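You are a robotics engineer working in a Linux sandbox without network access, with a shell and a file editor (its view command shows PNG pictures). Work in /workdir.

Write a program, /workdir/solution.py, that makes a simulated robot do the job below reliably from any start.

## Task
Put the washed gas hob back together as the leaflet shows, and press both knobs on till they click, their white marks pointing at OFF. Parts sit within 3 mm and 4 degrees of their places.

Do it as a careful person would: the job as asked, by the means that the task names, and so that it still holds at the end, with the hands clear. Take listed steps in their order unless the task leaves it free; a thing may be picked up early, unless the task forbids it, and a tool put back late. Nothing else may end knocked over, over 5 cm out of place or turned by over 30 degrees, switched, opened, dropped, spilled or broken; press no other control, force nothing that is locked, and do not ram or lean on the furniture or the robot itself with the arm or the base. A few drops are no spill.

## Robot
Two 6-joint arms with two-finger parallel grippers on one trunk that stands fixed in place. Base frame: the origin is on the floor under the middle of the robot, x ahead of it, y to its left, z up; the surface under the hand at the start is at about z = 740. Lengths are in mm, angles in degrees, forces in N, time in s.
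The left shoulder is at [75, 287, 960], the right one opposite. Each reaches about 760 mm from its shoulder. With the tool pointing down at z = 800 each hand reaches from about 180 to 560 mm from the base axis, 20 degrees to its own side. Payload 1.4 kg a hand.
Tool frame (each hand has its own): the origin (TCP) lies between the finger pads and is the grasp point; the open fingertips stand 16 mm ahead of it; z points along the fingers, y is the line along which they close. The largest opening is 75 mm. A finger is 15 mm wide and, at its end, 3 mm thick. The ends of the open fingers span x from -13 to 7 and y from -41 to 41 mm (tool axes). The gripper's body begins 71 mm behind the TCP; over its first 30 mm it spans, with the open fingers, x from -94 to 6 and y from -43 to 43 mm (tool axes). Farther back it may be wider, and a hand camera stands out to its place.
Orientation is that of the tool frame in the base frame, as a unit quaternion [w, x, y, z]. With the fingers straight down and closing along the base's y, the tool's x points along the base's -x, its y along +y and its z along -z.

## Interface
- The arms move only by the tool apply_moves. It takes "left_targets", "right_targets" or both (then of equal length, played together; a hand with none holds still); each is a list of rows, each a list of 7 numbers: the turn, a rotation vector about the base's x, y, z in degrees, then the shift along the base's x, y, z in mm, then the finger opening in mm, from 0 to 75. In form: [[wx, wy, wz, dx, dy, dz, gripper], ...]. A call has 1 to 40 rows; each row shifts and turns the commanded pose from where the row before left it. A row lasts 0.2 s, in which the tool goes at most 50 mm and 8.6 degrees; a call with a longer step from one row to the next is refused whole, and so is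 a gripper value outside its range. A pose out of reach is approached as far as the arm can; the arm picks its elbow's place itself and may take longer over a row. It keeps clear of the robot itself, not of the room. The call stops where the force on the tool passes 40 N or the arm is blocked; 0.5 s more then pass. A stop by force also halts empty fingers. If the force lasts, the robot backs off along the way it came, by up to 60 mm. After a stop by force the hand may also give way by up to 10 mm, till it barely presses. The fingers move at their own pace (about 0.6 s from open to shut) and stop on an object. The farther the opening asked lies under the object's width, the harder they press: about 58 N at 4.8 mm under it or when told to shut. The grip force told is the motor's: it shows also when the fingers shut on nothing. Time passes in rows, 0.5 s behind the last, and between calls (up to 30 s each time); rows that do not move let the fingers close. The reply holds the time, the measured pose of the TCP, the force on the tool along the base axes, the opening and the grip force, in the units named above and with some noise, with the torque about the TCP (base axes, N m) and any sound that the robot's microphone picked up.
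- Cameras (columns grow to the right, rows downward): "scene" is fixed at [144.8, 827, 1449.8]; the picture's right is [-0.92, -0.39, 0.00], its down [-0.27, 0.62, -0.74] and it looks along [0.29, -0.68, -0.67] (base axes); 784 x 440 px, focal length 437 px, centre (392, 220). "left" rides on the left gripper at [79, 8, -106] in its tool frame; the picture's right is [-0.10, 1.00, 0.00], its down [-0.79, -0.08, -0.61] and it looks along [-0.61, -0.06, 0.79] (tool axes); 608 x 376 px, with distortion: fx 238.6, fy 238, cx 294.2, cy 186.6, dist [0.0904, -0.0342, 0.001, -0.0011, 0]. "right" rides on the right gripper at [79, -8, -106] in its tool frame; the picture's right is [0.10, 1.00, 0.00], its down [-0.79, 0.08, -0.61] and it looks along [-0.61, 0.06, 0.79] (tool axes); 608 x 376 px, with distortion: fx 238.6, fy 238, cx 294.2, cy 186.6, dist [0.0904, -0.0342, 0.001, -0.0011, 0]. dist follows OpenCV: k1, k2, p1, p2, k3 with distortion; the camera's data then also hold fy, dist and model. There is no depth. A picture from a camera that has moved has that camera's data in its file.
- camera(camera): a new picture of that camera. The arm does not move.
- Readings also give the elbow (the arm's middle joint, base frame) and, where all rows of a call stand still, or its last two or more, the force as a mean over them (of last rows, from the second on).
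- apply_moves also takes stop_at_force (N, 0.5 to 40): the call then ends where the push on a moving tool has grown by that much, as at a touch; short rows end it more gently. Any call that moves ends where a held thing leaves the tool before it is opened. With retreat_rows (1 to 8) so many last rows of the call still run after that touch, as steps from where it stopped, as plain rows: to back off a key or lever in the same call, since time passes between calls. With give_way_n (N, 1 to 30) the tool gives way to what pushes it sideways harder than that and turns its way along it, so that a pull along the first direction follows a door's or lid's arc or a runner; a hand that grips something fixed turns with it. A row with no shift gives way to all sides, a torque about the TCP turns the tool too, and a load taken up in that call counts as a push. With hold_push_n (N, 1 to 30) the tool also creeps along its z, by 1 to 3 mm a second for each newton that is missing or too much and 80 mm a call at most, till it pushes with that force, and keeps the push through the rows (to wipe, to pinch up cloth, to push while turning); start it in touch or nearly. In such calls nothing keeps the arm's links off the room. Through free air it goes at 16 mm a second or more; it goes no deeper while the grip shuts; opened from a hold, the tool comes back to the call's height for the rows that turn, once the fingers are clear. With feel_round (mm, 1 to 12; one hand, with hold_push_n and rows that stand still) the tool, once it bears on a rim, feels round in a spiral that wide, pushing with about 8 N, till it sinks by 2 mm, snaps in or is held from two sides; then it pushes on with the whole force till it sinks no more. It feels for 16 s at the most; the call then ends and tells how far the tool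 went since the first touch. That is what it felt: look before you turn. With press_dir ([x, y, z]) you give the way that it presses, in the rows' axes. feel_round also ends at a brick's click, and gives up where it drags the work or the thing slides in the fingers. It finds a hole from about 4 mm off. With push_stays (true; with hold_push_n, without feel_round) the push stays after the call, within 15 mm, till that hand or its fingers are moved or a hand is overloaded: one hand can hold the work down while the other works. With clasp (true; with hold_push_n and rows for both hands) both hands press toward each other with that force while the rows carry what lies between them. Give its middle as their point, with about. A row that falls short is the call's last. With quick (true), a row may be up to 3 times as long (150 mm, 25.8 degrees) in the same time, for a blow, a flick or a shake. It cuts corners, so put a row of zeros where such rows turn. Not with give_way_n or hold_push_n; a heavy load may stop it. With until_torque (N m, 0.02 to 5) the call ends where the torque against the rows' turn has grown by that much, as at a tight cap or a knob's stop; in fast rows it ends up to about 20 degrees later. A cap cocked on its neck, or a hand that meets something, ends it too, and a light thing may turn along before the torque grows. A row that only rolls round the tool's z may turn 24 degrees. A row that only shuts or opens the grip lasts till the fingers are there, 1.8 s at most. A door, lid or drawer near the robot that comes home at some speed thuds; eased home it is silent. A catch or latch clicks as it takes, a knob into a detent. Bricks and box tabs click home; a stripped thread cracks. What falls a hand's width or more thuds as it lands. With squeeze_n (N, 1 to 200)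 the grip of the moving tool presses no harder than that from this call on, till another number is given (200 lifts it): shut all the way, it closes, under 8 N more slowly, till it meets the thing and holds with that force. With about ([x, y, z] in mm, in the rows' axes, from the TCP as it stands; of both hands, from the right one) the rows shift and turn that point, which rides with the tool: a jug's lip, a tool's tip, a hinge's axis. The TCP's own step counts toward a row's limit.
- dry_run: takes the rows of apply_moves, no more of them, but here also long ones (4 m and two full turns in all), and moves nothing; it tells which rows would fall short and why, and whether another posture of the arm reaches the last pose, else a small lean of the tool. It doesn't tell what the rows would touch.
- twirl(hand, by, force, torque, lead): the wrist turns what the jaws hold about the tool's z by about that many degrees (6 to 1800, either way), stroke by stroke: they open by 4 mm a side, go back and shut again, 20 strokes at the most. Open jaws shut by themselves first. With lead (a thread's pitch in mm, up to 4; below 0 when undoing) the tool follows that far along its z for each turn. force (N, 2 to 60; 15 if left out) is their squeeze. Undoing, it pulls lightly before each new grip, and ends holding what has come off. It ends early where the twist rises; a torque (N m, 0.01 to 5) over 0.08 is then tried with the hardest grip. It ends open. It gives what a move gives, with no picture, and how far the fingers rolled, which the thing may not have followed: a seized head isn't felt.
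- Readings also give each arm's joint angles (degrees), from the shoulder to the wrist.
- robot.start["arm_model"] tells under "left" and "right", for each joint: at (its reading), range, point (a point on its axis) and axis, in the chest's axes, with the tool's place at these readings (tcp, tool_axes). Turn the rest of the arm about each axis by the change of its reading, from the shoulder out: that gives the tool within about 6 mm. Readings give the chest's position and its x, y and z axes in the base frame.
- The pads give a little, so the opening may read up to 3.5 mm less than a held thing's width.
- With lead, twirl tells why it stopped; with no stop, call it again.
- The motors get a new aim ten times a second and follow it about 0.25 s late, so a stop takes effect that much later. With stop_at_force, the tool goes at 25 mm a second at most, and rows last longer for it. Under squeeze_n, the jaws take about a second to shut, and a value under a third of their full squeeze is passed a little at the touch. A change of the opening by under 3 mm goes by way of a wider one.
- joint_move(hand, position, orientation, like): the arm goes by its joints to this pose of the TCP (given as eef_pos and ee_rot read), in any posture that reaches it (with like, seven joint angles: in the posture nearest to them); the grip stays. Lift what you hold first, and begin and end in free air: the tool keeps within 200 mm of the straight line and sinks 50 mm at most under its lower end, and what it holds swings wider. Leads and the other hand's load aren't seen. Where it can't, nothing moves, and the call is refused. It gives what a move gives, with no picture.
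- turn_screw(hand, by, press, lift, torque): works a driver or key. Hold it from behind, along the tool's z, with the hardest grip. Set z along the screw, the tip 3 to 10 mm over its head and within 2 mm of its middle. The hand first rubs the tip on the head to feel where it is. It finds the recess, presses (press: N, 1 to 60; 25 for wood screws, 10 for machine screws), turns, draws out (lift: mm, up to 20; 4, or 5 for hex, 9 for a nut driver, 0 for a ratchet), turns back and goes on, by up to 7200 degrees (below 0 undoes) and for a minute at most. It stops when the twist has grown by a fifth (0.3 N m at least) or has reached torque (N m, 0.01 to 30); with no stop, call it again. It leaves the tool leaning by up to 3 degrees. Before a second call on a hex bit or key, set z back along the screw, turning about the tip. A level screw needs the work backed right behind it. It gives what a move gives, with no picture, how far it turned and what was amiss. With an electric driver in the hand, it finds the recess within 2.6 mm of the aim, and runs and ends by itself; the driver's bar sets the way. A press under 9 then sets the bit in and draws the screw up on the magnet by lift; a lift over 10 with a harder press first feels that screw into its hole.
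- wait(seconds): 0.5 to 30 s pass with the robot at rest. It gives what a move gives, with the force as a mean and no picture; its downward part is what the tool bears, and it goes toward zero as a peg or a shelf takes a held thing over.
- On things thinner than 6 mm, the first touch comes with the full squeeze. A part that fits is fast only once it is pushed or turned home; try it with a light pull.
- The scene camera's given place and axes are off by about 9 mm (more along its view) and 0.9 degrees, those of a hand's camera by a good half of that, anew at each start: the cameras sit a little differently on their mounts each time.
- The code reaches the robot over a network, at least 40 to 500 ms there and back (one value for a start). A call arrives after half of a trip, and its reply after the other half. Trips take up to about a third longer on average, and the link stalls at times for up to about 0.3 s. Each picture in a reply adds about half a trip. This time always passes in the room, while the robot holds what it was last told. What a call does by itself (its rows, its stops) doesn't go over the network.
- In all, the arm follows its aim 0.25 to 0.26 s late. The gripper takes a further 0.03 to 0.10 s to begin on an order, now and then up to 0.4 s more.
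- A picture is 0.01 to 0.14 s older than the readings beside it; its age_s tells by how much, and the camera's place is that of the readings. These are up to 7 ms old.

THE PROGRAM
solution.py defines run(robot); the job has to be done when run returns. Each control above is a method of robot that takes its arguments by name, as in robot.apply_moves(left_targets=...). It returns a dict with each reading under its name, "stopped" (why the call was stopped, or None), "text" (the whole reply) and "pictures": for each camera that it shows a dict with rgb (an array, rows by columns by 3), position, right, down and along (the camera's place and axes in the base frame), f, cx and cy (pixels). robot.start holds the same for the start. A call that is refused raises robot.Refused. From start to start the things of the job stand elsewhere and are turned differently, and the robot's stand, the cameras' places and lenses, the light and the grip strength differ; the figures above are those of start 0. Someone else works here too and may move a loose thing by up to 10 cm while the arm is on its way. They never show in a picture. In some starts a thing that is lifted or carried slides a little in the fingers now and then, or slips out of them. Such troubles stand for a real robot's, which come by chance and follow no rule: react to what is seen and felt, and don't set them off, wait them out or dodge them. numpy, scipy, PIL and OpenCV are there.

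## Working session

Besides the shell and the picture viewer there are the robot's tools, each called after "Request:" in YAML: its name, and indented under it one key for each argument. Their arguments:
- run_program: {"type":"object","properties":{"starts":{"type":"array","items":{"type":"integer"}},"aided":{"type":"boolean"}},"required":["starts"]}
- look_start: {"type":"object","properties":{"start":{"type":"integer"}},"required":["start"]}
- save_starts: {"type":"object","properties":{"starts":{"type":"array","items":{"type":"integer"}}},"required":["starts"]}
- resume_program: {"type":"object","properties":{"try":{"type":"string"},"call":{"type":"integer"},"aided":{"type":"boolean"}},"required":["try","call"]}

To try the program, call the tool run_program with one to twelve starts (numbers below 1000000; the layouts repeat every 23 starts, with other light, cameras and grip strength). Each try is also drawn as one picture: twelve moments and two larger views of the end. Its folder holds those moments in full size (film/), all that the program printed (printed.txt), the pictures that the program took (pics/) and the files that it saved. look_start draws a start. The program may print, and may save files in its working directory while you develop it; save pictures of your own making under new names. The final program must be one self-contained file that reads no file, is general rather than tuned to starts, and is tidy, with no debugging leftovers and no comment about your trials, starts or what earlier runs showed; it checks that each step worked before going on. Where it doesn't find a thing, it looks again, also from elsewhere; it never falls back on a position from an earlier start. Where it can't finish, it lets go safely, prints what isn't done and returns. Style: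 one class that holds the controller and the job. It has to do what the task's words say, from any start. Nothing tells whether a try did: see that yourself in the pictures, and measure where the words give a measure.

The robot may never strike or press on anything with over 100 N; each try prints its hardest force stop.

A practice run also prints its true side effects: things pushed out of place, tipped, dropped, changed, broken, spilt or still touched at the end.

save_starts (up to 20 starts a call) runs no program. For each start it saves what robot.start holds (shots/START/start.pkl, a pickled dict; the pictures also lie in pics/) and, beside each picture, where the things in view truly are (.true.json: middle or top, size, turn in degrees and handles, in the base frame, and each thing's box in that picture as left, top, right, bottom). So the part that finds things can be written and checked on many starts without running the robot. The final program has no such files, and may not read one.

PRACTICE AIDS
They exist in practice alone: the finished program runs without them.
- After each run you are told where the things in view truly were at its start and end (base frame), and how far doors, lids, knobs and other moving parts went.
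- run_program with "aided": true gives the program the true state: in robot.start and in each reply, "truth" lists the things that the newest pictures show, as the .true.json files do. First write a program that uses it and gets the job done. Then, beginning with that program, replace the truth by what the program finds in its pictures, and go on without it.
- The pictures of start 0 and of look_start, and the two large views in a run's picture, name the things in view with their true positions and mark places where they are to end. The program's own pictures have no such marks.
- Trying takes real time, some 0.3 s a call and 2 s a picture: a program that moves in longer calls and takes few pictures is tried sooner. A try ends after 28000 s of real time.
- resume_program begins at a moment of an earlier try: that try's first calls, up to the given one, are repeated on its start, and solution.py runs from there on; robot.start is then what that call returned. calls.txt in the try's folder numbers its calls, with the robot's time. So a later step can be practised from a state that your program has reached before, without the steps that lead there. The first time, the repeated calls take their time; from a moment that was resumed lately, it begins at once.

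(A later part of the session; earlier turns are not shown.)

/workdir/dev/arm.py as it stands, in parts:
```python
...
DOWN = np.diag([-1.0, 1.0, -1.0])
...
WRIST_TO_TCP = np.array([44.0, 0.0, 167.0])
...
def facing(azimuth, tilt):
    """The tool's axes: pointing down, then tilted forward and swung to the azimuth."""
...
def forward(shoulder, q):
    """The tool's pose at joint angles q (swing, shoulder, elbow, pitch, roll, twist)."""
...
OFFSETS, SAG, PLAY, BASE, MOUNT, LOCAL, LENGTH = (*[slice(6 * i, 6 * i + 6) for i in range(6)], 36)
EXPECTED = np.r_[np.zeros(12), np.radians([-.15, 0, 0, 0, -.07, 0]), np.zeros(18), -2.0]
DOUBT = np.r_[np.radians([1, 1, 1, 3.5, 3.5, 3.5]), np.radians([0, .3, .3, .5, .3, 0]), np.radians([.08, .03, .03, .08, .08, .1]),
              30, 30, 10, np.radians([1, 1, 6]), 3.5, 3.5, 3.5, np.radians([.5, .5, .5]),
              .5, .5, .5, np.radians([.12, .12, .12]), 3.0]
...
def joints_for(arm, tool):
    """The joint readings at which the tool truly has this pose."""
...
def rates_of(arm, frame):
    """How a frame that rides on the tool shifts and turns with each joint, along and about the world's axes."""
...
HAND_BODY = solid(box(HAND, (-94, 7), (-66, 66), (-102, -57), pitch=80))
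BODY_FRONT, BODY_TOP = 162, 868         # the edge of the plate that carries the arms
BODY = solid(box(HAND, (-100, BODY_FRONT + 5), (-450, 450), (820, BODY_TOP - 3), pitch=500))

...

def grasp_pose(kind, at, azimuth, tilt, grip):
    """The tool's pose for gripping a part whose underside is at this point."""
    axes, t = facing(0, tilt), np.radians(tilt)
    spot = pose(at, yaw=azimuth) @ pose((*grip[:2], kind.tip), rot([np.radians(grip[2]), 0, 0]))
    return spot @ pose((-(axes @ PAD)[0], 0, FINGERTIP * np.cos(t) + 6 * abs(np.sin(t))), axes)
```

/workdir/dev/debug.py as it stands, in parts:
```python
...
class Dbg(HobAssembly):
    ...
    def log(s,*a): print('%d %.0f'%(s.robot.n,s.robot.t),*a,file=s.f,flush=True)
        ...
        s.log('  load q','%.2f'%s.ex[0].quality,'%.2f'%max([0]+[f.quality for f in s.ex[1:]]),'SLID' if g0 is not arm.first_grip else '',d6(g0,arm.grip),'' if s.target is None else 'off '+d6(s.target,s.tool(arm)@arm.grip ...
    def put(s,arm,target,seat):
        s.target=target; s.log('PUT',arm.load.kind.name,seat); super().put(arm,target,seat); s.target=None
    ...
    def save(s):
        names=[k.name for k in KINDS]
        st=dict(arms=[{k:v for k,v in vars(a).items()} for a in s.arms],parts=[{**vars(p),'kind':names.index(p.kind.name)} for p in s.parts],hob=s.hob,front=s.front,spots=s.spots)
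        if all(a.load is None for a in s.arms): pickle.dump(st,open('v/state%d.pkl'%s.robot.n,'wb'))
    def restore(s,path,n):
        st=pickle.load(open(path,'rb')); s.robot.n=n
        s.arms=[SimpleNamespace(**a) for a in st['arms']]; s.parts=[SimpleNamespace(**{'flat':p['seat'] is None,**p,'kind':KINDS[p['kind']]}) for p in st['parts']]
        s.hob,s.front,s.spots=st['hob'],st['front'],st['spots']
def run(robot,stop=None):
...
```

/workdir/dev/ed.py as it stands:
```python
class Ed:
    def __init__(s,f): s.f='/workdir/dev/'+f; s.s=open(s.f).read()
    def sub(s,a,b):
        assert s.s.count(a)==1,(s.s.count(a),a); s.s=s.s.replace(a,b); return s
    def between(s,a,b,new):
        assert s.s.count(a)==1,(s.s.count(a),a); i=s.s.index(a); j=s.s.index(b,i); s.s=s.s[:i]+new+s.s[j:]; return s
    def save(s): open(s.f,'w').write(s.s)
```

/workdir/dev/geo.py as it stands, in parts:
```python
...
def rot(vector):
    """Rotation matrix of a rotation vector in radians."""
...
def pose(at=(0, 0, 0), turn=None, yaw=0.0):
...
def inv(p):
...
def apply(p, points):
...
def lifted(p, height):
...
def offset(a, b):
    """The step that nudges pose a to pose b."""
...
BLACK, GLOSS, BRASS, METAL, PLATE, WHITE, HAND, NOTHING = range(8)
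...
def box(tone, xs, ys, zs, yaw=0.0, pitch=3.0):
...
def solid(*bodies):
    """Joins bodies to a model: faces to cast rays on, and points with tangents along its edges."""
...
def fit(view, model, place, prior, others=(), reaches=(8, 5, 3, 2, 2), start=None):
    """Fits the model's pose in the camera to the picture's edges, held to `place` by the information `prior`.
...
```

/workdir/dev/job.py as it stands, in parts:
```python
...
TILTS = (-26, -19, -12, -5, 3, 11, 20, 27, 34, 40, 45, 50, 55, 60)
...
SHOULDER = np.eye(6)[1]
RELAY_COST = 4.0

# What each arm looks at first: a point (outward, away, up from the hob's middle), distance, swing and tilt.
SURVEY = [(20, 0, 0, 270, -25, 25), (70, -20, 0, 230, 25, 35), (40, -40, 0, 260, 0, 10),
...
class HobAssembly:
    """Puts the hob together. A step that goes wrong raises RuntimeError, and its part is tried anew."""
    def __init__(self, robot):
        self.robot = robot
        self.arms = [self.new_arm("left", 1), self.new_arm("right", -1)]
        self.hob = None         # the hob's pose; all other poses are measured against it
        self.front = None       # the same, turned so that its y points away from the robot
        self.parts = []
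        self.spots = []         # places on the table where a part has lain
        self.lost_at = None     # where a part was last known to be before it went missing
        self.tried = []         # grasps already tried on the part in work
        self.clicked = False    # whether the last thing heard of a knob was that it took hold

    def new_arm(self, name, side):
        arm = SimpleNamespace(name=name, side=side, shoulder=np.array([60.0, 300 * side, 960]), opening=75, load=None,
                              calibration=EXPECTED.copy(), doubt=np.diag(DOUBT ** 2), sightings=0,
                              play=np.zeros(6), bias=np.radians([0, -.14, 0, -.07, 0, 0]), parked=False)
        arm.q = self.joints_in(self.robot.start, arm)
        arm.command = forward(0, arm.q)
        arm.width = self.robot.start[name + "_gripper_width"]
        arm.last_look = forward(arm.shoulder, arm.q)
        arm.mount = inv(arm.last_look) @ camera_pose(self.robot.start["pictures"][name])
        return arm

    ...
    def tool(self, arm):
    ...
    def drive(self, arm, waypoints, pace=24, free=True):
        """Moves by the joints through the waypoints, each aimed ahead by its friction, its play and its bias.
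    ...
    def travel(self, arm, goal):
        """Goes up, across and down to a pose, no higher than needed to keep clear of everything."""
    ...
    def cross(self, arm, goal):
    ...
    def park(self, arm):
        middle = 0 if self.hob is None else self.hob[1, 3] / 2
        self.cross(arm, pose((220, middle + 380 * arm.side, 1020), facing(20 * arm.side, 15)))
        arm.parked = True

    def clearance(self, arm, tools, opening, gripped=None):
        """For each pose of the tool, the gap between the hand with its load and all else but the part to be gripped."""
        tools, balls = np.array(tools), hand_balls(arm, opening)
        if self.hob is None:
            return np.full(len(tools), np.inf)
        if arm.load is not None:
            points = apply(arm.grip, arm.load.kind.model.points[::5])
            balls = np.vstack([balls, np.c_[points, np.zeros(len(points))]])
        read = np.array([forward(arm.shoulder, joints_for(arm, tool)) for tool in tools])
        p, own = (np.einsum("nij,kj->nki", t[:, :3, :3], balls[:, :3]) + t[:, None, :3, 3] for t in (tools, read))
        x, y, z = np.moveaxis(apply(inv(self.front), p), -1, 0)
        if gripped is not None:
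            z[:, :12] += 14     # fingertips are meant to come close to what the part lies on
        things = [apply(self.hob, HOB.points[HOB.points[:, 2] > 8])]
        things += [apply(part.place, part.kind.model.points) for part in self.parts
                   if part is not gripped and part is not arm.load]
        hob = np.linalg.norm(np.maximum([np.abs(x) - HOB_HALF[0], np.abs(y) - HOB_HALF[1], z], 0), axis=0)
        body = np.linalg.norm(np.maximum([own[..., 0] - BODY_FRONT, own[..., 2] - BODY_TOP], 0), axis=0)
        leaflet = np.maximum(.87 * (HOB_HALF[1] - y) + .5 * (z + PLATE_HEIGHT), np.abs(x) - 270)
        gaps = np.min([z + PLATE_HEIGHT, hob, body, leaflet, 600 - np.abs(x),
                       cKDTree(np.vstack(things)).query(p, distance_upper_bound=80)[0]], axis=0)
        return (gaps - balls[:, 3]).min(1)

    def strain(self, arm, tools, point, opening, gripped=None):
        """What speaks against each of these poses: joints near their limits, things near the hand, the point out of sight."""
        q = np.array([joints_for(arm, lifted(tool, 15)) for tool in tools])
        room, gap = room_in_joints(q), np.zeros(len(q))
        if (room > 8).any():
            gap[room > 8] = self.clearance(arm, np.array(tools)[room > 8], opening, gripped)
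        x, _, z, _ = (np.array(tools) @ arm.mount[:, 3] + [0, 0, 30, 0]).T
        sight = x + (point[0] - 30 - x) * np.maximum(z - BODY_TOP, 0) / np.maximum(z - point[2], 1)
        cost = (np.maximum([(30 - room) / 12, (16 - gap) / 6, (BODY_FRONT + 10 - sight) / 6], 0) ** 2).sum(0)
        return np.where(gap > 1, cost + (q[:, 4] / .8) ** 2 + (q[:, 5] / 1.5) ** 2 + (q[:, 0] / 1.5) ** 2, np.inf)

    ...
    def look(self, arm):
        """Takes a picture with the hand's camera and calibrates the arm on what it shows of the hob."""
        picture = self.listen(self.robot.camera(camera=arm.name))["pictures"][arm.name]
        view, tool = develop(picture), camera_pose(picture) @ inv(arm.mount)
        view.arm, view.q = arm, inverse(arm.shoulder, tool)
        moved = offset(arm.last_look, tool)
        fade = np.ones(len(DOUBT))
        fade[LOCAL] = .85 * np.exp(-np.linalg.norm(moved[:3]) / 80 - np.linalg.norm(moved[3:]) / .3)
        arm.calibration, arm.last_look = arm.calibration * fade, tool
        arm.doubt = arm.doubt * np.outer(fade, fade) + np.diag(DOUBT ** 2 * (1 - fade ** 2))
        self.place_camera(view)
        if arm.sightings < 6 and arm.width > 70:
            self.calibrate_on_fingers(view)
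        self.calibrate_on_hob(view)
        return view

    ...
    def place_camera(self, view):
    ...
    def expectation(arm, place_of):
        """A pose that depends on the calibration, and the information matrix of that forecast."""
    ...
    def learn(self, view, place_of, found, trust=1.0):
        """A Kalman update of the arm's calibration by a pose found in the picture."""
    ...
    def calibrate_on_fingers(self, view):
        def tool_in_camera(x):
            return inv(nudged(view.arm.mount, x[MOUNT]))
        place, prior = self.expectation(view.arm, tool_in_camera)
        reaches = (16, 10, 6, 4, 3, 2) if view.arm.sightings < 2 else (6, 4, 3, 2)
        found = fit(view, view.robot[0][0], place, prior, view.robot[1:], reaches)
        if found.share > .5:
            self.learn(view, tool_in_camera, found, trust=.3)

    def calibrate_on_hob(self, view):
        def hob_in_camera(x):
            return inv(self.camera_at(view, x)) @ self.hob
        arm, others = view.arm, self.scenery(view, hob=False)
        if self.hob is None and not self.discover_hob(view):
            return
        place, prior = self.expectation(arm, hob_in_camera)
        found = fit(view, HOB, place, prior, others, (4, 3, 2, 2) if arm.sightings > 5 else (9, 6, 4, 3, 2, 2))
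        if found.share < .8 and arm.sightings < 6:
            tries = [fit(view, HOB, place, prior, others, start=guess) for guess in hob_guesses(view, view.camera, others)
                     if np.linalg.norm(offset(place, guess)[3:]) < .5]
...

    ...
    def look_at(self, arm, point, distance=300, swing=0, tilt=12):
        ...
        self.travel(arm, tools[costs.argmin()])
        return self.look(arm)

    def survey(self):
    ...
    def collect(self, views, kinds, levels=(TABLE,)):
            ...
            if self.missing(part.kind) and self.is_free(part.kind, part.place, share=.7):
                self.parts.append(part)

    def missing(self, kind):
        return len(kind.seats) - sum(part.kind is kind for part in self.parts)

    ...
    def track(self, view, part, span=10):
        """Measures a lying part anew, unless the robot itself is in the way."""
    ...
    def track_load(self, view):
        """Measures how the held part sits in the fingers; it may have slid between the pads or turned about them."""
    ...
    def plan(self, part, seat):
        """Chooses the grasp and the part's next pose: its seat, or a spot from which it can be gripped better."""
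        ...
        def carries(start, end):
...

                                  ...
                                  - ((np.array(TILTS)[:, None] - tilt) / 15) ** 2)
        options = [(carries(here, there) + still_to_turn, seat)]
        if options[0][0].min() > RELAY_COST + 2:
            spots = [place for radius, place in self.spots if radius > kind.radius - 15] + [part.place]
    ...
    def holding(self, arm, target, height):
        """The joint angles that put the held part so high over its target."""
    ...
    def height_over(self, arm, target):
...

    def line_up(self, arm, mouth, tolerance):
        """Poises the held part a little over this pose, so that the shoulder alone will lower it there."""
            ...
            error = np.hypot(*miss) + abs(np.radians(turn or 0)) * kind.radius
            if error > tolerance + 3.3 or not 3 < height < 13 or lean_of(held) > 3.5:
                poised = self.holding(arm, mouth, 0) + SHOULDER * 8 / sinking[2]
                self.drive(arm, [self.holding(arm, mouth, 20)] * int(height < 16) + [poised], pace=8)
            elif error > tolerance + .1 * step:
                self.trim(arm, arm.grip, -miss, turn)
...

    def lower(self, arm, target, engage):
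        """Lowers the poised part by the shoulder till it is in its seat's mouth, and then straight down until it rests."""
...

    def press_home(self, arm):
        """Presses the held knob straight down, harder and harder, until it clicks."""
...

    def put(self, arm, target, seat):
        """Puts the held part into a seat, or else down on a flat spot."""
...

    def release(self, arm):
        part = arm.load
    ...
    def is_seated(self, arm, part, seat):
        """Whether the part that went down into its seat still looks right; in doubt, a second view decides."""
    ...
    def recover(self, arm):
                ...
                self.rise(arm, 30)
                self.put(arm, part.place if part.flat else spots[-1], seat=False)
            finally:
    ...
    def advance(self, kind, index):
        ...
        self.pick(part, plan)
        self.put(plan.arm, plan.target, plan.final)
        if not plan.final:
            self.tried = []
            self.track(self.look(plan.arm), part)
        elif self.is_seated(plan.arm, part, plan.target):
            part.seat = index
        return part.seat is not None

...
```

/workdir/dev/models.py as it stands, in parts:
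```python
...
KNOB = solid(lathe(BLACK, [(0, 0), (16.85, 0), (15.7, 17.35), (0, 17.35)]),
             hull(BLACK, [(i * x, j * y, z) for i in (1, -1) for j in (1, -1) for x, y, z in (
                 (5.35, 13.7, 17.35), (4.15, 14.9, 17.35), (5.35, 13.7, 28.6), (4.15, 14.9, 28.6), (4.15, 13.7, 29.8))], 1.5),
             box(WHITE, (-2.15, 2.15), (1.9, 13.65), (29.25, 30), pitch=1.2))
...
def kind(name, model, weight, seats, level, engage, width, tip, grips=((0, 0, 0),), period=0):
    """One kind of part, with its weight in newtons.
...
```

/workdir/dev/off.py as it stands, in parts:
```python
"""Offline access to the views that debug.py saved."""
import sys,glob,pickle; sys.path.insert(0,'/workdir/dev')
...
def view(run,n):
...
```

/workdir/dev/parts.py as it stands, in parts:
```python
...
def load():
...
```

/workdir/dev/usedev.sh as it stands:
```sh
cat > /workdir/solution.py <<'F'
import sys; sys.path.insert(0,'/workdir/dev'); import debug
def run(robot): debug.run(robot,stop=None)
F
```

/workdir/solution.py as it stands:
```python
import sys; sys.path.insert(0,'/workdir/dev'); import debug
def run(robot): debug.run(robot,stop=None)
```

```bash
cd /workdir/dev; python3 - <<'E'
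from ed import Ed
e=Ed('arm.py')
e.sub('''BODY_FRONT, BODY_TOP = 162, 868         # the edge of the plate that carries the arms
BODY = solid(box(HAND, (-100, BODY_FRONT + 5), (-450, 450), (820, BODY_TOP - 3), pitch=500))''','''BODY_FRONT, BODY_SIDE, BODY_TOP = 162, 450, 863         # the plate that carries the arms
BODY = solid(box(HAND, (-100, BODY_FRONT + 5), (-BODY_SIDE, BODY_SIDE), (820, BODY_TOP + 2), pitch=500))''')
e.sub('np.radians([1, 1, 6]), 3.5, 3.5, 3.5, np.radians','np.radians([1, 1, 6]), 3.5, 3.5, 8, np.radians')
e.save()
e=Ed('job.py')
e.sub('''RELAY_COST = 4.0
''','''RELAY_COST = 4.0
MOUNT_GUESSES = [(x, y, z) for x, y in ((0, 0), (6, 0), (-6, 0), (0, 6), (0, -6)) for z in range(-24, 25, 8)]
''')
e.sub('''calibration=EXPECTED.copy(), doubt=np.diag(DOUBT ** 2), sightings=0,
''','''calibration=EXPECTED.copy(), doubt=np.diag(DOUBT ** 2), sightings=0, room=BODY_SIDE,
''')
e.sub('''        middle = 0 if self.hob is None else self.hob[1, 3] / 2
        self.cross(arm, pose((220, middle + 380 * arm.side, 1020), facing(20 * arm.side, 15)))
''','''        aside = min(380 + (0 if self.hob is None else arm.side * self.hob[1, 3] / 2), arm.room - 95)
        self.cross(arm, pose((220, aside * arm.side, 1020), facing(20 * arm.side, 15)))
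''')
e.between('''        read = np.array([forward(arm.shoulder, joints_for''','''        if gripped is not None:
''','''        q = np.array([joints_for(arm, tool) for tool in tools])
        balls = np.tile(np.vstack([balls, np.zeros(4)]), (len(q), 1, 1))
        balls[:, -1] = [wrist_ball(angles) for angles in q]
        p, own = (np.einsum("nij,nkj->nki", t[:, :3, :3], balls[..., :3]) + t[:, None, :3, 3]
                  for t in (tools, np.array([forward(arm.shoulder, angles) for angles in q])))
        x, y, z = np.moveaxis(apply(inv(self.front), p), -1, 0)
''')
e.sub('''hob, body, leaflet, 600 - np.abs(x),
''','''hob, body, leaflet, arm.room + 10 - arm.side * p[..., 1],
''')
e.sub('''return (gaps - balls[:, 3]).min(1)''','''return (gaps - balls[..., 3]).min(1)''')
e.sub('''        return np.where(gap > 1, cost + (q[:, 4] / .8) ** 2 + (q[:, 5] / 1.5) ** 2 + (q[:, 0] / 1.5) ** 2, np.inf)''',
'''        cost += 20 * (gap < 1) + ((q[:, [0, 4, 5]] / [1.5, .8, 1.5]) ** 2).sum(1)
        return np.where((room > 8) & (gap > -3), cost, np.inf)''')
e.between('''        place, prior = self.expectation(view.arm, tool_in_camera)''','''    def calibrate_on_hob''','''        arm, model = view.arm, view.robot[0][0]
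        place, prior = self.expectation(arm, tool_in_camera)
        unknown = arm.doubt[MOUNT, MOUNT].trace() > 30
        if unknown:
            tries = [inv(arm.mount @ pose(shift)) for shift in MOUNT_GUESSES]
            tries = [fit(view, model, place, prior, [(HAND_BODY, start)], (16, 10, 6, 4, 3, 2), start) for start in tries]
            view.tool = max(tries, key=lambda found: found.share).place
        found = fit(view, model, place, prior, [(HAND_BODY, view.tool)], (6, 4, 3, 2), view.tool)
        if found.share > (.75 if unknown else .55):
            self.learn(view, tool_in_camera, found, trust=.3)
        self.place_camera(view)

''')
e.sub('''                self.parts.append(part)
''','''                self.parts.append(part)
                for arm in self.arms:
                    arm.room = max(arm.room, arm.side * part.place[1, 3] + min(part.kind.radius, 70))
''')
e.sub('''        options = [(carries(here, there) + still_to_turn, seat)]
''','''        there += np.maximum(-5 - np.array(TILTS)[:, None], 0) / 7       # leaning back, the camera judges heights badly
        options = [(carries(here, there) + still_to_turn, seat)]
''')
e.between('''    def lower(self''','''    def press_home''','''    def lower(self, arm, target, mouth=None):
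        """Lowers the held part, by the shoulder alone till it is in its seat's mouth, and then straight down until it rests."""
        height, entered = self.height_over(arm, target), arm.q
        if mouth is not None:
            height, entered = mouth - 3, arm.q + SHOULDER * (mouth - 3 - height) / rates_of(arm, arm.grip)[2, 1]
        for _ in range(4):
            way = self.holding(arm, target, max(height - 12, -6)) - self.holding(arm, target, height)
            self.drive(arm, [entered, entered + way], pace=4, free=False)
            before, height, entered = height, self.height_over(arm, target), arm.q
            if height < 1 or before - height < 2:
                break

''')
e.between('''    def put(self''','''    def release(self''','''    def lay_down(self, arm, spot):
        """Lays the held part on a flat spot."""
        self.travel(arm, lifted(spot, 25) @ inv(arm.grip))
        self.track_load(self.look(arm))
        self.drive(arm, [self.holding(arm, spot, 8)], pace=8)
        self.lower(arm, spot)
        self.track_load(self.look(arm))
        arm.load.flat = True
        self.release(arm)

    def insert(self, arm, seat):
        """Puts the held part into its seat. Where it lands on the rim, the next try makes up for the miss."""
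        kind, self.clicked = arm.load.kind, False
        mouth = lifted(seat, kind.engage)
        self.travel(arm, lifted(mouth, 25) @ inv(arm.grip))
        for _ in range(5):
            self.line_up(arm, mouth)
            self.lower(arm, seat, kind.engage)
            self.track_load(self.look(arm))
            miss = (self.tool(arm) @ arm.grip - seat)[:3, 3]
            if (miss[2] < 3 or self.clicked) and (kind.model is not KNOB or self.press_home(arm)):
                arm.load.flat = False
                return self.release(arm)
            mouth[:2, 3] -= miss[:2] * min(.6, 1 / np.hypot(*miss[:2]))
            self.drive(arm, [self.holding(arm, mouth, 20)], pace=8)
        raise RuntimeError(f"the {kind.name} does not go down into its place")

''')
e.sub('def line_up(self, arm, mouth, tolerance):','def line_up(self, arm, mouth):')
e.sub('if error > tolerance + 3.3 or','if error > 4 or')
e.sub('elif error > tolerance + .1 * step:','elif error > .7 + .1 * step:')
e.sub('self.put(arm, part.place if part.flat else spots[-1], seat=False)','self.lay_down(arm, part.place if part.flat else spots[-1])')
e.sub('''        self.put(plan.arm, plan.target, plan.final)
        if not plan.final:
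            self.tried = []
            self.track(self.look(plan.arm), part)
        elif self.is_seated(plan.arm, part, plan.target):
            part.seat = index
''','''        if plan.final:
            self.insert(plan.arm, plan.target)
            part.seat = index if self.is_seated(plan.arm, part, plan.target) else None
        else:
            self.lay_down(plan.arm, plan.target)
            self.tried = []
            self.track(self.look(plan.arm), part)
''')
e.save()
Ed('arm.py').sub('''def grasp_pose(''','''def wrist_ball(q):
    """The ball, in the tool's frame, that stands for the motor ahead of the wrist."""
    return [*(rot([0, 0, -q[5]]) @ [60, 0, 0] @ DOWN - WRIST_TO_TCP), 48]


def grasp_pose(''').save()
e=Ed('debug.py')
e.between("    def put(s,arm","    def press_home","""    def insert(s,arm,target):
        s.target=target; s.log('PUT',arm.load.kind.name,True); super().insert(arm,target); s.target=None
    def lay_down(s,arm,target):
        s.target=target; s.log('PUT',arm.load.kind.name,False); super().lay_down(arm,target); s.target=None
""")
e.sub("s.arms=[SimpleNamespace(**a) for a in st['arms']]","s.arms=[SimpleNamespace(**{'room':450,**a}) for a in st['arms']]")
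e.save()
Ed('plans.py').sub("    return s\n","    for a in s.arms: a.room=max([450]+[a.side*p.place[1,3]+min(p.kind.radius,70) for p in s.parts])\n    return s\n").save()
E
python3 - <<'E'
from job import *
np.set_printoptions(precision=0,suppress=True)
for q in ([-19,11,138,-14,19,6],[-18,-2,113,29,21,12],[0,30,90,60,0,90],[0,30,90,60,0,-50]):
    q=np.radians(q); T=forward(np.array([60,-300,960]),q); print(apply(T,-WRIST_TO_TCP),apply(T,wrist_ball(q)[:3]))
E
(python3 plans.py 0 1 2 3 4 5 6 7 8 9 10 > /tmp/a.txt &  python3 plans.py 11 13 14 15 16 17 18 19 20 21 22 > /tmp/b.txt; wait); cat /tmp/a.txt /tmp/b.txt
```

```text
[ 344. -398.  988.] [ 384. -412. 1030.]
[ 353. -395. 1135.] [ 397. -410. 1174.]
[ 454. -300. 1044.] [ 514. -300. 1044.]
[ 454. -300. 1044.] [ 514. -300. 1044.]
0 [491.  98.] l11/0/e74 r11/1/e65 l20/1/e81 l27/3/e61 l20/3/e79 l27/1/e59 l20/1/e95 r20/1/e55 l11/1/e108 l20/1/e89 l3/1/e97 r11/2/e71
1 [615. -40.] l34/1/e59 r27/1/e57 Rl45/2/e56 r50/4/e78 l45/4/e54 r40/2/e58 l40/2/e60 r60/10/e103 l27/1/e74 r27/1/e87 Rl20/1/e57 r20/2/e62
2 [580. -61.] l27/1/e62 r20/0/e64 l45/3/e69 r34/2/e65 l40/3/e57 r34/2/e63 l34/2/e58 r34/1/e82 l20/1/e69 r11/0/e74 r27/2/e59 r27/7/e66
3 [492.  12.] l11/0/e63 r11/0/e64 l34/2/e90 r45/4/e108 l20/3/e62 r20/2/e66 l20/1/e81 r20/1/e80 l11/1/e95 r20/1/e105 l3/3/e93 r11/1/e92
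4 [487. -27.] l11/1/e62 r11/0/e69 l40/3/e99 r34/2/e95 r40/4/e71 r20/2/e70 l20/1/e78 r11/1/e71 l34/2/e122 r20/0/e112 l3/3/e90 r11/1/e98
5 [593.  79.] l20/0/e62 r34/1/e59 Rl34/1/e62 l45/4/e50 l34/2/e60 r45/3/e57 l45/33/e96 r40/2/e59 l11/0/e71 l27/1/e67 l11/2/e68 r27/4/e49
6 [548.  27.] l11/0/e62 r20/0/e65 l45/3/e95 r45/3/e84 l27/2/e61 r34/2/e63 l20/1/e65 r27/1/e65 l20/1/e96 r11/0/e70 l11/2/e80 r11/2/e69
7 [451. -33.] l11/1/e74 r11/0/e82 l11/2/e54 r34/2/e108 l-12/6/e59 r-12/4/e70 l20/1/e86 r20/1/e99 l20/1/e111 r11/1/e111 l-12/8/e76 r20/1/e120
8 [621. -15.] l34/1/e61 r27/1/e58 l50/6/e68 Rr45/3/e63 l45/4/e57 r45/2/e62 l40/2/e64 r34/1/e57 l20/0/e62 r20/0/e68 l20/2/e58 r20/2/e61
9 [526. -19.] l11/0/e58 r11/0/e60 r40/4/e54 l45/5/e48 l27/2/e64 r27/1/e66 l20/1/e65 r20/0/e70 l11/0/e81 r20/1/e100 r27/2/e69 r20/2/e97
10 [540.  14.] l11/0/e62 r11/0/e63 l50/5/e102 r34/2/e71 l27/2/e62 r27/2/e53 l20/1/e66 r27/1/e72 l11/0/e82 r11/0/e76 l20/1/e94 r11/1/e75
11 [572.  15.] l20/0/e65 r20/1/e58 Rl34/1/e62 r50/4/e87 l34/2/e61 r34/2/e57 l34/2/e78 r27/1/e59 l27/1/e97 r20/0/e82 l11/2/e68 r27/2/e90
13 [586. -69.] l27/1/e57 r20/1/e63 r45/4/e53 r40/3/e74 l40/3/e54 r34/1/e60 l40/2/e65 r45/3/e97 r27/1/e70 r11/0/e71 r27/1/e68 r11/1/e70
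14 [597.  34.] l20/1/e58 r27/1/e58 l40/2/e69 r50/5/e73 l34/3/e53 r45/3/e63 l27/1/e58 r34/1/e56 l11/0/e63 r20/0/e68 l20/1/e80 r20/1/e62
15 [545.  49.] l11/0/e59 r20/1/e60 l27/1/e67 r40/3/e74 l27/2/e65 r34/2/e61 l20/1/e69 r27/1/e61 l11/0/e86 r20/1/e83 l11/2/e84 r11/1/e65
16 [588. -21.] l27/1/e63 r20/0/e59 l45/4/e72 r34/2/e56 l40/3/e61 r34/2/e54 l40/2/e76 r27/1/e59 l20/0/e74 r11/0/e64 l20/1/e72 r11/2/e62
17 [418. 102.] l11/0/e104 r11/1/e61 l40/7/e132 l-12/5/e58 l-5/15/e80 r20/1/e65 l20/1/e116 r20/1/e78 l3/4/e120 l-5/5/e80 l-5/5/e112 r11/1/e90
18 [573.   0.] l20/0/e62 r20/1/e60 l45/3/e85 Rr34/2/e53 l34/3/e64 r34/2/e52 l34/2/e76 r50/4/e98 l20/0/e85 r11/0/e64 l11/1/e67 r11/1/e62
19 [508.  70.] l11/0/e71 r20/1/e60 l34/2/e94 l34/2/e62 l20/2/e69 r27/1/e57 l20/1/e86 r20/1/e57 l20/0/e112 r20/1/e90 l3/4/e95 r11/1/e73
20 [480.  -3.] l11/0/e72 r11/0/e65 l34/2/e96 r40/3/e103 l20/2/e71 r20/1/e69 l20/1/e85 r20/0/e84 l20/0/e109 r27/1/e119 l20/1/e109 r11/1/e97
21 [658.   2.] l40/2/e57 r45/2/e58 l50/5/e53 Rr55/4/e61 l50/6/e52 r50/5/e48 l45/3/e61 r45/2/e59 l27/1/e65 r27/1/e63 l27/1/e63 r27/1/e61
22 [536. -19.] l20/0/e66 r11/0/e65 r45/4/e60 Rr27/2/e63 l27/2/e58 r27/1/e62 l40/3/e93 r20/0/e66 l20/1/e92 r11/0/e83 l3/3/e75 r11/1/e82
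```

```bash
cd /workdir/dev; python3 - <<'E'
from ed import Ed
e=Ed('job.py')
e.sub(' sightings=0, room=BODY_SIDE,',' sightings=0,')
e.sub('''        self.parts = []
''','''        self.wall = -BODY_SIDE - 10     # the wall on the right is no nearer than the robot's plate and the parts allow
        self.parts = []
''')
e.sub('''        aside = min(380 + (0 if self.hob is None else arm.side * self.hob[1, 3] / 2), arm.room - 95)
        self.cross(arm, pose((220, aside * arm.side, 1020), facing(20 * arm.side, 15)))
''','''        middle = 0 if self.hob is None else self.hob[1, 3] / 2
        self.cross(arm, pose((220, max(middle + 380 * arm.side, self.wall + 110), 1020), facing(20 * arm.side, 15)))
''')
e.sub('arm.room + 10 - arm.side * p[..., 1],','p[..., 1] - self.wall, 660 - np.abs(x),')
e.sub('''                for arm in self.arms:
                    arm.room = max(arm.room, arm.side * part.place[1, 3] + min(part.kind.radius, 70))
''','''                self.wall = min(self.wall, part.place[1, 3] - min(part.kind.radius, 70) - 10)
''')
e.save()
e=Ed('debug.py')
e.sub("{'room':450,**a}","a").sub("s.hob,s.front,s.spots=st['hob'],st['front'],st['spots']","s.hob,s.front,s.spots,s.wall=st['hob'],st['front'],st['spots'],st.get('wall',-460)").sub("spots=s.spots)","spots=s.spots,wall=s.wall)")
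e.save()
Ed('plans.py').sub("    for a in s.arms: a.room=max([450]+[a.side*p.place[1,3]+min(p.kind.radius,70) for p in s.parts])\n","    s.wall=min([-460]+[p.place[1,3]-min(p.kind.radius,70)-10 for p in s.parts])\n").save()
E
python3 plans.py 5 1 18
cat > /tmp/t.py <<'E'
import sys; sys.path.insert(0,'/workdir/dev')
from off import *
for run in sorted(glob.glob('/workdir/runs/02[0-5]*')):
    run=run.split('/')[-1]; n=int(run.split('start')[1])
    try: vs=[view(run,k) for k in range(1,16)]
    except Exception: continue
    s=HobAssembly(SimpleNamespace(start=pickle.load(open(f'/workdir/shots/{n}/start.pkl','rb')))); out=[]
    for arm in s.arms:
        mine=[v for v in vs if v.d['arm']==arm.name][:5]
        for i,v in enumerate(mine):
            v.arm,v.q=arm,v.d['q']; s.place_camera(v); arm.sightings=i; s.calibrate_on_fingers(v)
            if i in (0,4): out.append(arm.calibration[MOUNT][:3].round(1))
    print(run,*out)
E
python3 /tmp/t.py
```

```text
5 [593.  79.] l20/0/e62 r34/1/e59 Rl34/1/e62 l45/4/e50 l34/2/e60 r45/3/e57 l50/5/e103 r40/2/e59 l11/0/e71 l27/1/e67 l11/2/e68 r27/4/e49
1 [615. -40.] l34/1/e59 r27/1/e57 Rl45/2/e56 r50/4/e78 l45/4/e54 r40/2/e58 l40/2/e60 r60/10/e103 l27/1/e74 r27/1/e87 Rl20/1/e57 r20/2/e62
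18 [573.   0.] l20/0/e62 r20/1/e60 l45/3/e85 Rr34/2/e53 l34/3/e64 r34/2/e52 l34/2/e76 r50/4/e98 l20/0/e85 r11/0/e64 l11/1/e67 r11/1/e62
020_start17 [ 2.9  1.2 -5.5] [ 2.9  1.4 -5.8] [-0.6  5.5  9.9] [-0.8  5.6  9.9]
020_start3 [-5.2 -4.2  0.4] [-5.6 -4.3  0.7] [-1.2  0.2  6.1] [-1.1  0.1  5.8]
020_start8 [-1.8  1.5  6.2] [-1.8  1.8  6.4] [-1.4 -2.3  3.3] [-1.3 -2.5  3.5]
023_start8 [-1.8  1.5  6.2] [-1.7  1.8  6.4] [-1.2 -2.3  3.1] [-1.1 -2.5  3.4]
024_start21 [-2.5 -0.4 -2.5] [-2.6 -0.6 -2.5] [ 1.   1.6 -0.4] [ 0.8  1.3 -0.5]
024_start7 [ 0.4 -1.4  7.8] [ 0.2 -1.8  7.8] [4.7 3.3 3.7] [5.2 3.1 3.4]
025_start1 [ 0.7 -5.2 -7.5] [ 0.3 -5.5 -7.6] [-1.6 -0.7  8.4] [-2.  -0.9  8.4]
025_start13 [ 1.4 -2.7 -5.1] [ 1.5 -3.1 -5.2] [0. 0. 0.] [-0.8 -2.4 21. ]
025_start17 [ 3.   1.2 -5.6] [ 3.   1.4 -5.8] [-0.6  5.6  9.7] [-0.7  5.6  9.9]
025_start5 [-2.4 -0.8 -2.5] [-2.8 -0.8 -2.6] [ 2.6 -6.8  0.8] [ 2.2 -6.9  0.8]
```

```bash
cd /workdir/dev; python3 - <<'E'
from ed import Ed
e=Ed('job.py')
e.sub(' sightings=0,',' sightings=0, finger_sightings=0,')
e.sub('if arm.sightings < 6 and arm.width > 70:','if arm.finger_sightings < 5 and arm.width > 70:')
e.sub('''        unknown = arm.doubt[MOUNT, MOUNT].trace() > 30
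        if unknown:
''','''        if not arm.finger_sightings:
''')
e.sub('''        if found.share > (.75 if unknown else .55):
            self.learn(view, tool_in_camera, found, trust=.3)
''','''        if found.share > (.55 if arm.finger_sightings else .75):
            self.learn(view, tool_in_camera, found, trust=.3)
            arm.finger_sightings += 1
''')
e.save()
Ed('debug.py').sub("s.arms=[SimpleNamespace(**a) for a in st['arms']]","s.arms=[SimpleNamespace(**{'finger_sightings':9,**a}) for a in st['arms']]").save()
E
cat > /tmp/t.py <<'E'
import sys; sys.path.insert(0,'/workdir/dev')
from off import *
import job
run='025_start13'; vs=[view(run,k) for k in range(8,15)]
f0=job.fit
for v in vs:
    s=HobAssembly(SimpleNamespace(start=pickle.load(open(f'/workdir/shots/13/start.pkl','rb')))); arm=s.arms[1]; R=[]
    def ff(*a,**k):
        r=f0(*a,**k); R.append(r); return r
    job.fit=ff
    v.arm,v.q=arm,v.d['q']; s.place_camera(v); s.calibrate_on_fingers(v)
    for r in sorted(R[:-1],key=lambda r:-r.share)[:3]+R[-1:]: print('%.2f'%r.share,offset(arm.mount,inv(r.place))[:3].round(1),end=' ')
    print()
E
python3 /tmp/t.py
```

```text
0.82 [-0.8 -2.1 20.7] 0.81 [-0.8 -2.  20.6] 0.79 [-0.8 -2.  20.6] 0.71 [-0.8 -2.  20.6] 
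0.79 [-0.8 -2.1 20.7] 0.78 [-0.8 -2.1 20.8] 0.78 [-0.8 -2.1 20.7] 0.66 [-0.8 -2.1 20.7] 
0.89 [-0.8 -2.2 20.8] 0.84 [-0.8 -2.1 20.8] 0.83 [-0.8 -2.2 20.8] 0.78 [-0.8 -2.1 20.8] 
0.87 [-0.8 -2.3 21. ] 0.85 [-0.9 -2.3 21. ] 0.80 [-0.9 -2.3 21. ] 0.74 [-0.9 -2.3 21. ] 
0.86 [-0.7 -2.2 20.9] 0.85 [-0.8 -2.2 20.9] 0.85 [-0.7 -2.2 21. ] 0.75 [-0.8 -2.2 20.9] 
0.93 [-0.7 -2.2 20.8] 0.91 [-0.7 -2.2 20.9] 0.90 [-0.7 -2.1 20.9] 0.78 [-0.8 -2.1 20.8] 
0.74 [-0.8 -2.  20.6] 0.72 [-0.9 -2.  20.7] 0.71 [-0.9 -2.  20.6] 0.69 [-0.9 -2.  20.7] 
```

```bash
cd /workdir/dev; python3 - <<'E'
from ed import Ed
Ed('job.py').sub('if found.share > (.55 if arm.finger_sightings else .75):','if found.share > .6:').save()
E
```

```text
(no output)
```

Request:
run_program:
  starts: [13,17,0,18]
  aided: true

```text
start 13: the program ran to its end; ended at 734 s after 339 calls; force stops 0; side effects: none; picture: runs/026_start13/film.png
truly, at the start (base frame, mm): gas hob middle [586.0, -69.0, 776.0], turned -87.0 degrees; drip ring middle [410.0, 304.0, 748.0], turned 2.0 degrees; large burner crown middle [385.0, -414.0, 749.0], turned 179.0 degrees; large burner cap middle [372.0, 90.0, 748.0], turned -80.0 degrees; pan support middle [598.0, 247.0, 765.0], turned -106.0 degrees; knob bezel middle [404.0, -33.0, 744.0], turned -98.0 degrees; drip ring middle [367.0, -529.0, 748.0], turned -79.0 degrees; small burner crown middle [434.0, 176.0, 749.0], turned 128.0 degrees; small burner cap middle [405.0, -210.0, 748.0], turned -31.0 degrees; pan support middle [701.0, -441.0, 765.0], turned -160.0 degrees; knob bezel middle [322.0, -50.0, 744.0], turned -140.0 degrees; hob knob middle [492.0, -326.0, 755.0], turned -150.0 degrees; hob knob middle [397.0, -296.0, 755.0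], turned -133.0 degrees; potato middle [580.0, 690.0, 937.0], turned 90.0 degrees
truly, at the end (base frame, mm): gas hob middle [586.0, -69.0, 776.0], turned -87.0 degrees; drip ring middle [616.0, 25.0, 798.0], turned -55.0 degrees; large burner crown middle [616.0, 26.0, 811.0], turned -88.0 degrees; large burner cap middle [616.0, 25.0, 822.0], turned -57.0 degrees; pan support middle [614.0, 25.0, 815.0], turned -87.0 degrees; knob bezel middle [493.0, 19.0, 794.0], turned -96.0 degrees; drip ring middle [625.0, -160.0, 798.0], turned -6.0 degrees; small burner crown middle [625.0, -160.0, 811.0], turned 112.0 degrees; small burner cap middle [626.0, -160.0, 822.0], turned -19.0 degrees; pan support middle [624.0, -159.0, 815.0], turned -177.0 degrees; knob bezel middle [503.0, -167.0, 794.0], turned -178.0 degrees; hob knob middle [503.0, -167.0, 814.0], turned -86.0 degrees; hob knob middle [493.0, 19.0, 814.0], turned -87.0 degrees
Trying again: the drip ring lies elsewhere than planned
The hob is put together.

start 17: the program ran to its end; ended at 975 s after 446 calls; force stops 0; side effects: none; picture: runs/026_start17/film.png
truly, at the start (base frame, mm): gas hob middle [418.0, 102.0, 776.0], turned -84.0 degrees; drip ring middle [282.0, 421.0, 748.0], turned -98.0 degrees; large burner crown middle [227.0, -213.0, 749.0], turned -91.0 degrees; large burner cap middle [203.0, 219.0, 748.0], turned 8.0 degrees; pan support middle [479.0, 424.0, 765.0], turned 54.0 degrees; knob bezel middle [232.0, 148.0, 744.0], turned -90.0 degrees; drip ring middle [221.0, -347.0, 748.0], turned 159.0 degrees; small burner crown middle [212.0, 315.0, 749.0], turned 89.0 degrees; small burner cap middle [312.0, -217.0, 748.0], turned -81.0 degrees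; pan support middle [545.0, -281.0, 765.0], turned 100.0 degrees; knob bezel middle [222.0, 90.0, 744.0], turned -1.0 degrees; hob knob middle [219.0, 18.0, 755.0], turned -73.0 degrees; hob knob middle [381.0, -262.0, 755.0], turned -137.0 degrees; leaflet middle [683.0, 48.0, 873.0], turned -92.0 degrees
truly, at the end (base frame, mm): gas hob middle [418.0, 102.0, 776.0], turned -84.0 degrees; drip ring middle [442.0, 197.0, 798.0], turned -163.0 degrees; large burner crown middle [442.0, 198.0, 811.0], turned -164.0 degrees; large burner cap middle [442.0, 197.0, 822.0], turned 55.0 degrees; pan support middle [443.0, 197.0, 815.0], turned 6.0 degrees; knob bezel middle [321.0, 185.0, 794.0], turned -144.0 degrees; drip ring middle [462.0, 13.0, 798.0], turned -91.0 degrees; small burner crown middle [461.0, 12.0, 811.0], turned -170.0 degrees; small burner cap middle [461.0, 12.0, 822.0], turned -65.0 degrees; pan support middle [462.0, 13.0, 815.0], turned 96.0 degrees; knob bezel middle [339.0, 0.0, 794.0], turned 55.0 degrees; hob knob middle [321.0, 185.0, 814.0], turned -83.0 degrees; hob knob middle [340.0, 0.0, 814.0], turned -84.0 degrees
Trying again: the small burner crown does not go down into its place
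The hob is put together.

start 0: the program ran to its end; ended at 844 s after 358 calls; force stops 0; side effects: none; picture: runs/026_start0/film.png
truly, at the start (base frame, mm): gas hob middle [491.0, 98.0, 776.0], turned -89.0 degrees; drip ring middle [372.0, 455.0, 748.0], turned -127.0 degrees; large burner crown middle [322.0, -153.0, 749.0], turned -89.0 degrees; large burner cap middle [318.0, 145.0, 748.0], turned -86.0 degrees; pan support middle [560.0, 410.0, 765.0], turned -84.0 degrees; knob bezel middle [396.0, 337.0, 744.0], turned -94.0 degrees; drip ring middle [317.0, -355.0, 748.0], turned -88.0 degrees; small burner crown middle [298.0, 319.0, 749.0], turned -93.0 degrees; small burner cap middle [306.0, -29.0, 748.0], turned -57.0 degrees; pan support middle [491.0, -197.0, 765.0], turned 102.0 degrees; knob bezel middle [266.0, 42.0, 744.0], turned 105.0 degrees; hob knob middle [245.0, 154.0, 755.0], turned -159.0 degrees; hob knob middle [344.0, -245.0, 755.0], turned -16.0 degrees
truly, at the end (base frame, mm): gas hob middle [491.0, 98.0, 776.0], turned -89.0 degrees; drip ring middle [523.0, 190.0, 798.0], turned -155.0 degrees; large burner crown middle [524.0, 190.0, 811.0], turned -38.0 degrees; large burner cap middle [524.0, 190.0, 822.0], turned -95.0 degrees; pan support middle [525.0, 190.0, 815.0], turned -89.0 degrees; knob bezel middle [401.0, 190.0, 794.0], turned -153.0 degrees; drip ring middle [527.0, 6.0, 798.0], turned -4.0 degrees; small burner crown middle [526.0, 5.0, 811.0], turned -51.0 degrees; small burner cap middle [526.0, 5.0, 822.0], turned -27.0 degrees; pan support middle [527.0, 5.0, 815.0], turned 91.0 degrees; knob bezel middle [404.0, 3.0, 794.0], turned 146.0 degrees; hob knob middle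 [402.0, 190.0, 814.0], turned -91.0 degrees; hob knob middle [404.0, 4.0, 814.0], turned -89.0 degrees
Trying again: the fingers closed to 0.0 mm on the hob knob
Trying again: the hob knob lies elsewhere than planned
The hob is put together.

start 18: the program ran to its end; ended at 833 s after 376 calls; force stops 0; side effects: none; picture: runs/026_start18/film.png
truly, at the start (base frame, mm): gas hob middle [573.0, 0.0, 776.0], turned -84.0 degrees; drip ring middle [441.0, 419.0, 748.0], turned 17.0 degrees; large burner crown middle [376.0, -257.0, 749.0], turned 132.0 degrees; large burner cap middle [373.0, 202.0, 748.0], turned 92.0 degrees; pan support middle [669.0, 365.0, 765.0], turned 122.0 degrees; knob bezel middle [365.0, 84.0, 744.0], turned -101.0 degrees; drip ring middle [499.0, -409.0, 748.0], turned 147.0 degrees; small burner crown middle [502.0, 307.0, 749.0], turned 176.0 degrees; small burner cap middle [358.0, -152.0, 748.0], turned -77.0 degrees; pan support middle [761.0, -345.0, 765.0], turned 62.0 degrees; knob bezel middle [363.0, -85.0, 744.0], turned -94.0 degrees; hob knob middle [384.0, 4.0, 755.0], turned -47.0 degrees; hob knob middle [552.0, -285.0, 755.0], turned -81.0 degrees; colander middle [280.0, 830.0, 953.0], turned 110.0 degrees
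truly, at the end (base frame, mm): gas hob middle [573.0, 0.0, 776.0], turned -84.0 degrees; drip ring middle [598.0, 95.0, 798.0], turned -26.0 degrees; large burner crown middle [597.0, 96.0, 811.0], turned 169.0 degrees; large burner cap middle [598.0, 95.0, 822.0], turned 98.0 degrees; pan support middle [598.0, 96.0, 815.0], turned 96.0 degrees; knob bezel middle [476.0, 83.0, 794.0], turned -74.0 degrees; drip ring middle [617.0, -89.0, 798.0], turned -162.0 degrees; small burner crown middle [617.0, -89.0, 811.0], turned 133.0 degrees; small burner cap middle [617.0, -89.0, 822.0], turned -120.0 degrees; pan support middle [615.0, -89.0, 815.0], turned 96.0 degrees; knob bezel middle [495.0, -102.0, 794.0], turned -127.0 degrees; hob knob middle [476.0, 83.0, 814.0], turned -84.0 degrees; hob knob middle [495.0, -102.0, 814.0], turned -84.0 degrees
The hob is put together.
```

```bash
cd /workdir; python3 dev/build.py; cp solution.py dev/solution_v2.py; sh dev/usedev.sh; grep -E "PLAN|TROUBLE|SEARCH" runs/026_start17/log.txt | cut -c1-130; grep -h "REPLY" runs/026_*/log.txt | grep -v "joints allow\|snap" | cut -c1-150 | head; n=$(grep -m1 TROUBLE runs/026_start0/log.txt | cut -d' ' -f1); dev/lg 026_start0 $((n-8)) $((n+6))
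```

```text
31 89 PLAN drip ring left grip (0, -51.4, 15) tilt 11 az 30 -> -34 cost 0.4 final [422.1 195.7 791. ] 1.1s
55 166 PLAN drip ring right grip (0, 51.4, -15) tilt 11 az -50 -> 56 cost 0.9 final [441.9  10.7 791. ] 0.6s
82 223 PLAN large burner crown right grip (0, 0, 0) tilt -5 az 60 -> -40 cost 7.6 RELAY [310.7  90.2 791. ] 0.9s
100 263 PLAN large burner crown left grip (0, 0, 0) tilt 11 az -40 -> -14 cost 0.8 final [422.1 195.7 802. ] 0.3s
121 309 PLAN small burner crown left grip (0, 0, 0) tilt -26 az 40 -> 66 cost 8.3 final [441.9  10.7 802. ] 1.3s
170 399 TROUBLE the small burner crown does not go down into its place
181 424 PLAN small burner crown left grip (0, 0, 0) tilt -19 az -40 -> 56 cost 9.4 final [441.9  10.7 802. ] 1.4s
224 510 PLAN large burner cap left grip (0, 0, 0) tilt -12 az 0 -> 46 cost 70.9 final [422.1 195.7 814. ] 1.5s
246 552 PLAN small burner cap right grip (0, 0, 0) tilt 20 az 30 -> 46 cost 1.3 final [441.9  10.7 814. ] 0.3s
267 598 PLAN pan support left grip (-47, 0, 0) tilt 20 az 55 -> 6 cost 1.2 final [422.1 195.7 791. ] 0.1s
296 657 PLAN pan support right grip (-47, 0, 0) tilt 20 az 10 -> 6 cost 0.6 final [441.9  10.7 791. ] 0.0s
327 719 PLAN knob bezel right grip (0, 0, 0) tilt 27 az 90 -> 36 cost 4.5 final [300.8 182.7 791. ] 0.4s
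351 766 PLAN knob bezel right grip (0, 0, 0) tilt -5 az 70 -> 126 cost 5.7 final [320.6  -2.3 791. ] 0.4s
369 801 PLAN hob knob right grip (0, 0, 0) tilt -5 az 58 -> 20 cost 9.3 RELAY [ 294.2 -218.3  740.2] 2.6s
386 839 PLAN hob knob left grip (0, 0, 0) tilt 27 az -69 -> -44 cost 2.4 final [300.8 182.7 800. ] 0.3s
419 912 PLAN hob knob right grip (0, 0, 0) tilt 11 az 11 -> 66 cost 1.2 final [320.6  -2.3 800. ] 0.4s
314 look 125 right hob 0.00 0 innov [0 0 0 | 0 0 -0.0]
314 examine hob knob q 0.00 share 0.13 n 12 [0.1 0 -0.2 | 0 0 -0.3]
314 examine hob knob q 0.73 share 0.73 n 92 [1.0 0.3 0 | 0 0.1 1.0]
317 drive [-5.6 21.3 -2.] err [0.5 1.4 0.8] bias [-0. 0. 0. -0.1 -0.1 0.1]
318 look 126 right hob 0.70 31 innov [-0.3 -0.1 -0.1 | 0 0 0.0]
318 examine hob knob q 0.30 share 0.30 n 37 [-2.2 -2.7 -0.4 | 0.1 0 -1.0]
318 examine hob knob q 0.89 share 0.89 n 110 [1.1 0.9 -0.2 | 0.3 0 3.1]
321 drive [-2.5 -19.7 0.1] err [5.3 -0.9 2.1] bias [-0. 0.2 0.1 0.2 -0.1 0.1]
322 fingers 0 0 moved [-4. -1. -2.6]
322 TROUBLE the fingers closed to 0 mm on the hob knob
322 RECOVER left None 46.8
322 RECOVER right None 0.0
323 fingers 14.0 14.0 moved [-0. -0.1 -0.1]
324 drive [-0.3 -0. 40.] err [-3.7 -0.9 -2.9] bias [-0. 0. -0.1 0.2 -0.1 0.1]
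324 PLAN hob knob right grip (0, 0, 0) tilt 11 az 68 -> -9 cost 1.8 final [410.5 1.8 800.] 0.3s
325 cross right [347.4 -247.7 813.5] err [1.8 -1.2 0.8]
326 look 127 right hob 0.44 11 innov [0.1 0.1 0.1 | 0 0 -0.0]
326 examine hob knob q 0.00 share 0.00 n 0 [0 0 0 | 0 0 0.0]
326 examine hob knob q 0.95 share 0.95 n 116 [-0.8 3.9 0.2 | -0.1 -0.1 -5.5]
326 TROUBLE the hob knob lies elsewhere than planned
326 RECOVER left None 46.8
326 RECOVER right None 55.3
327 fingers 69.3 69.3 moved [0. 0.4 -0.2]
328 drive [-0.1 -0.6 40.] err [-3. -0.1 -1.9] bias [-0. -0.1 -0. -0. -0.1 0.1]
328 PLAN hob knob right grip (0, 0, 0) tilt 11 az 105 -> 31 cost 2.4 final [410.5 1.8 800.] 0.4s
```

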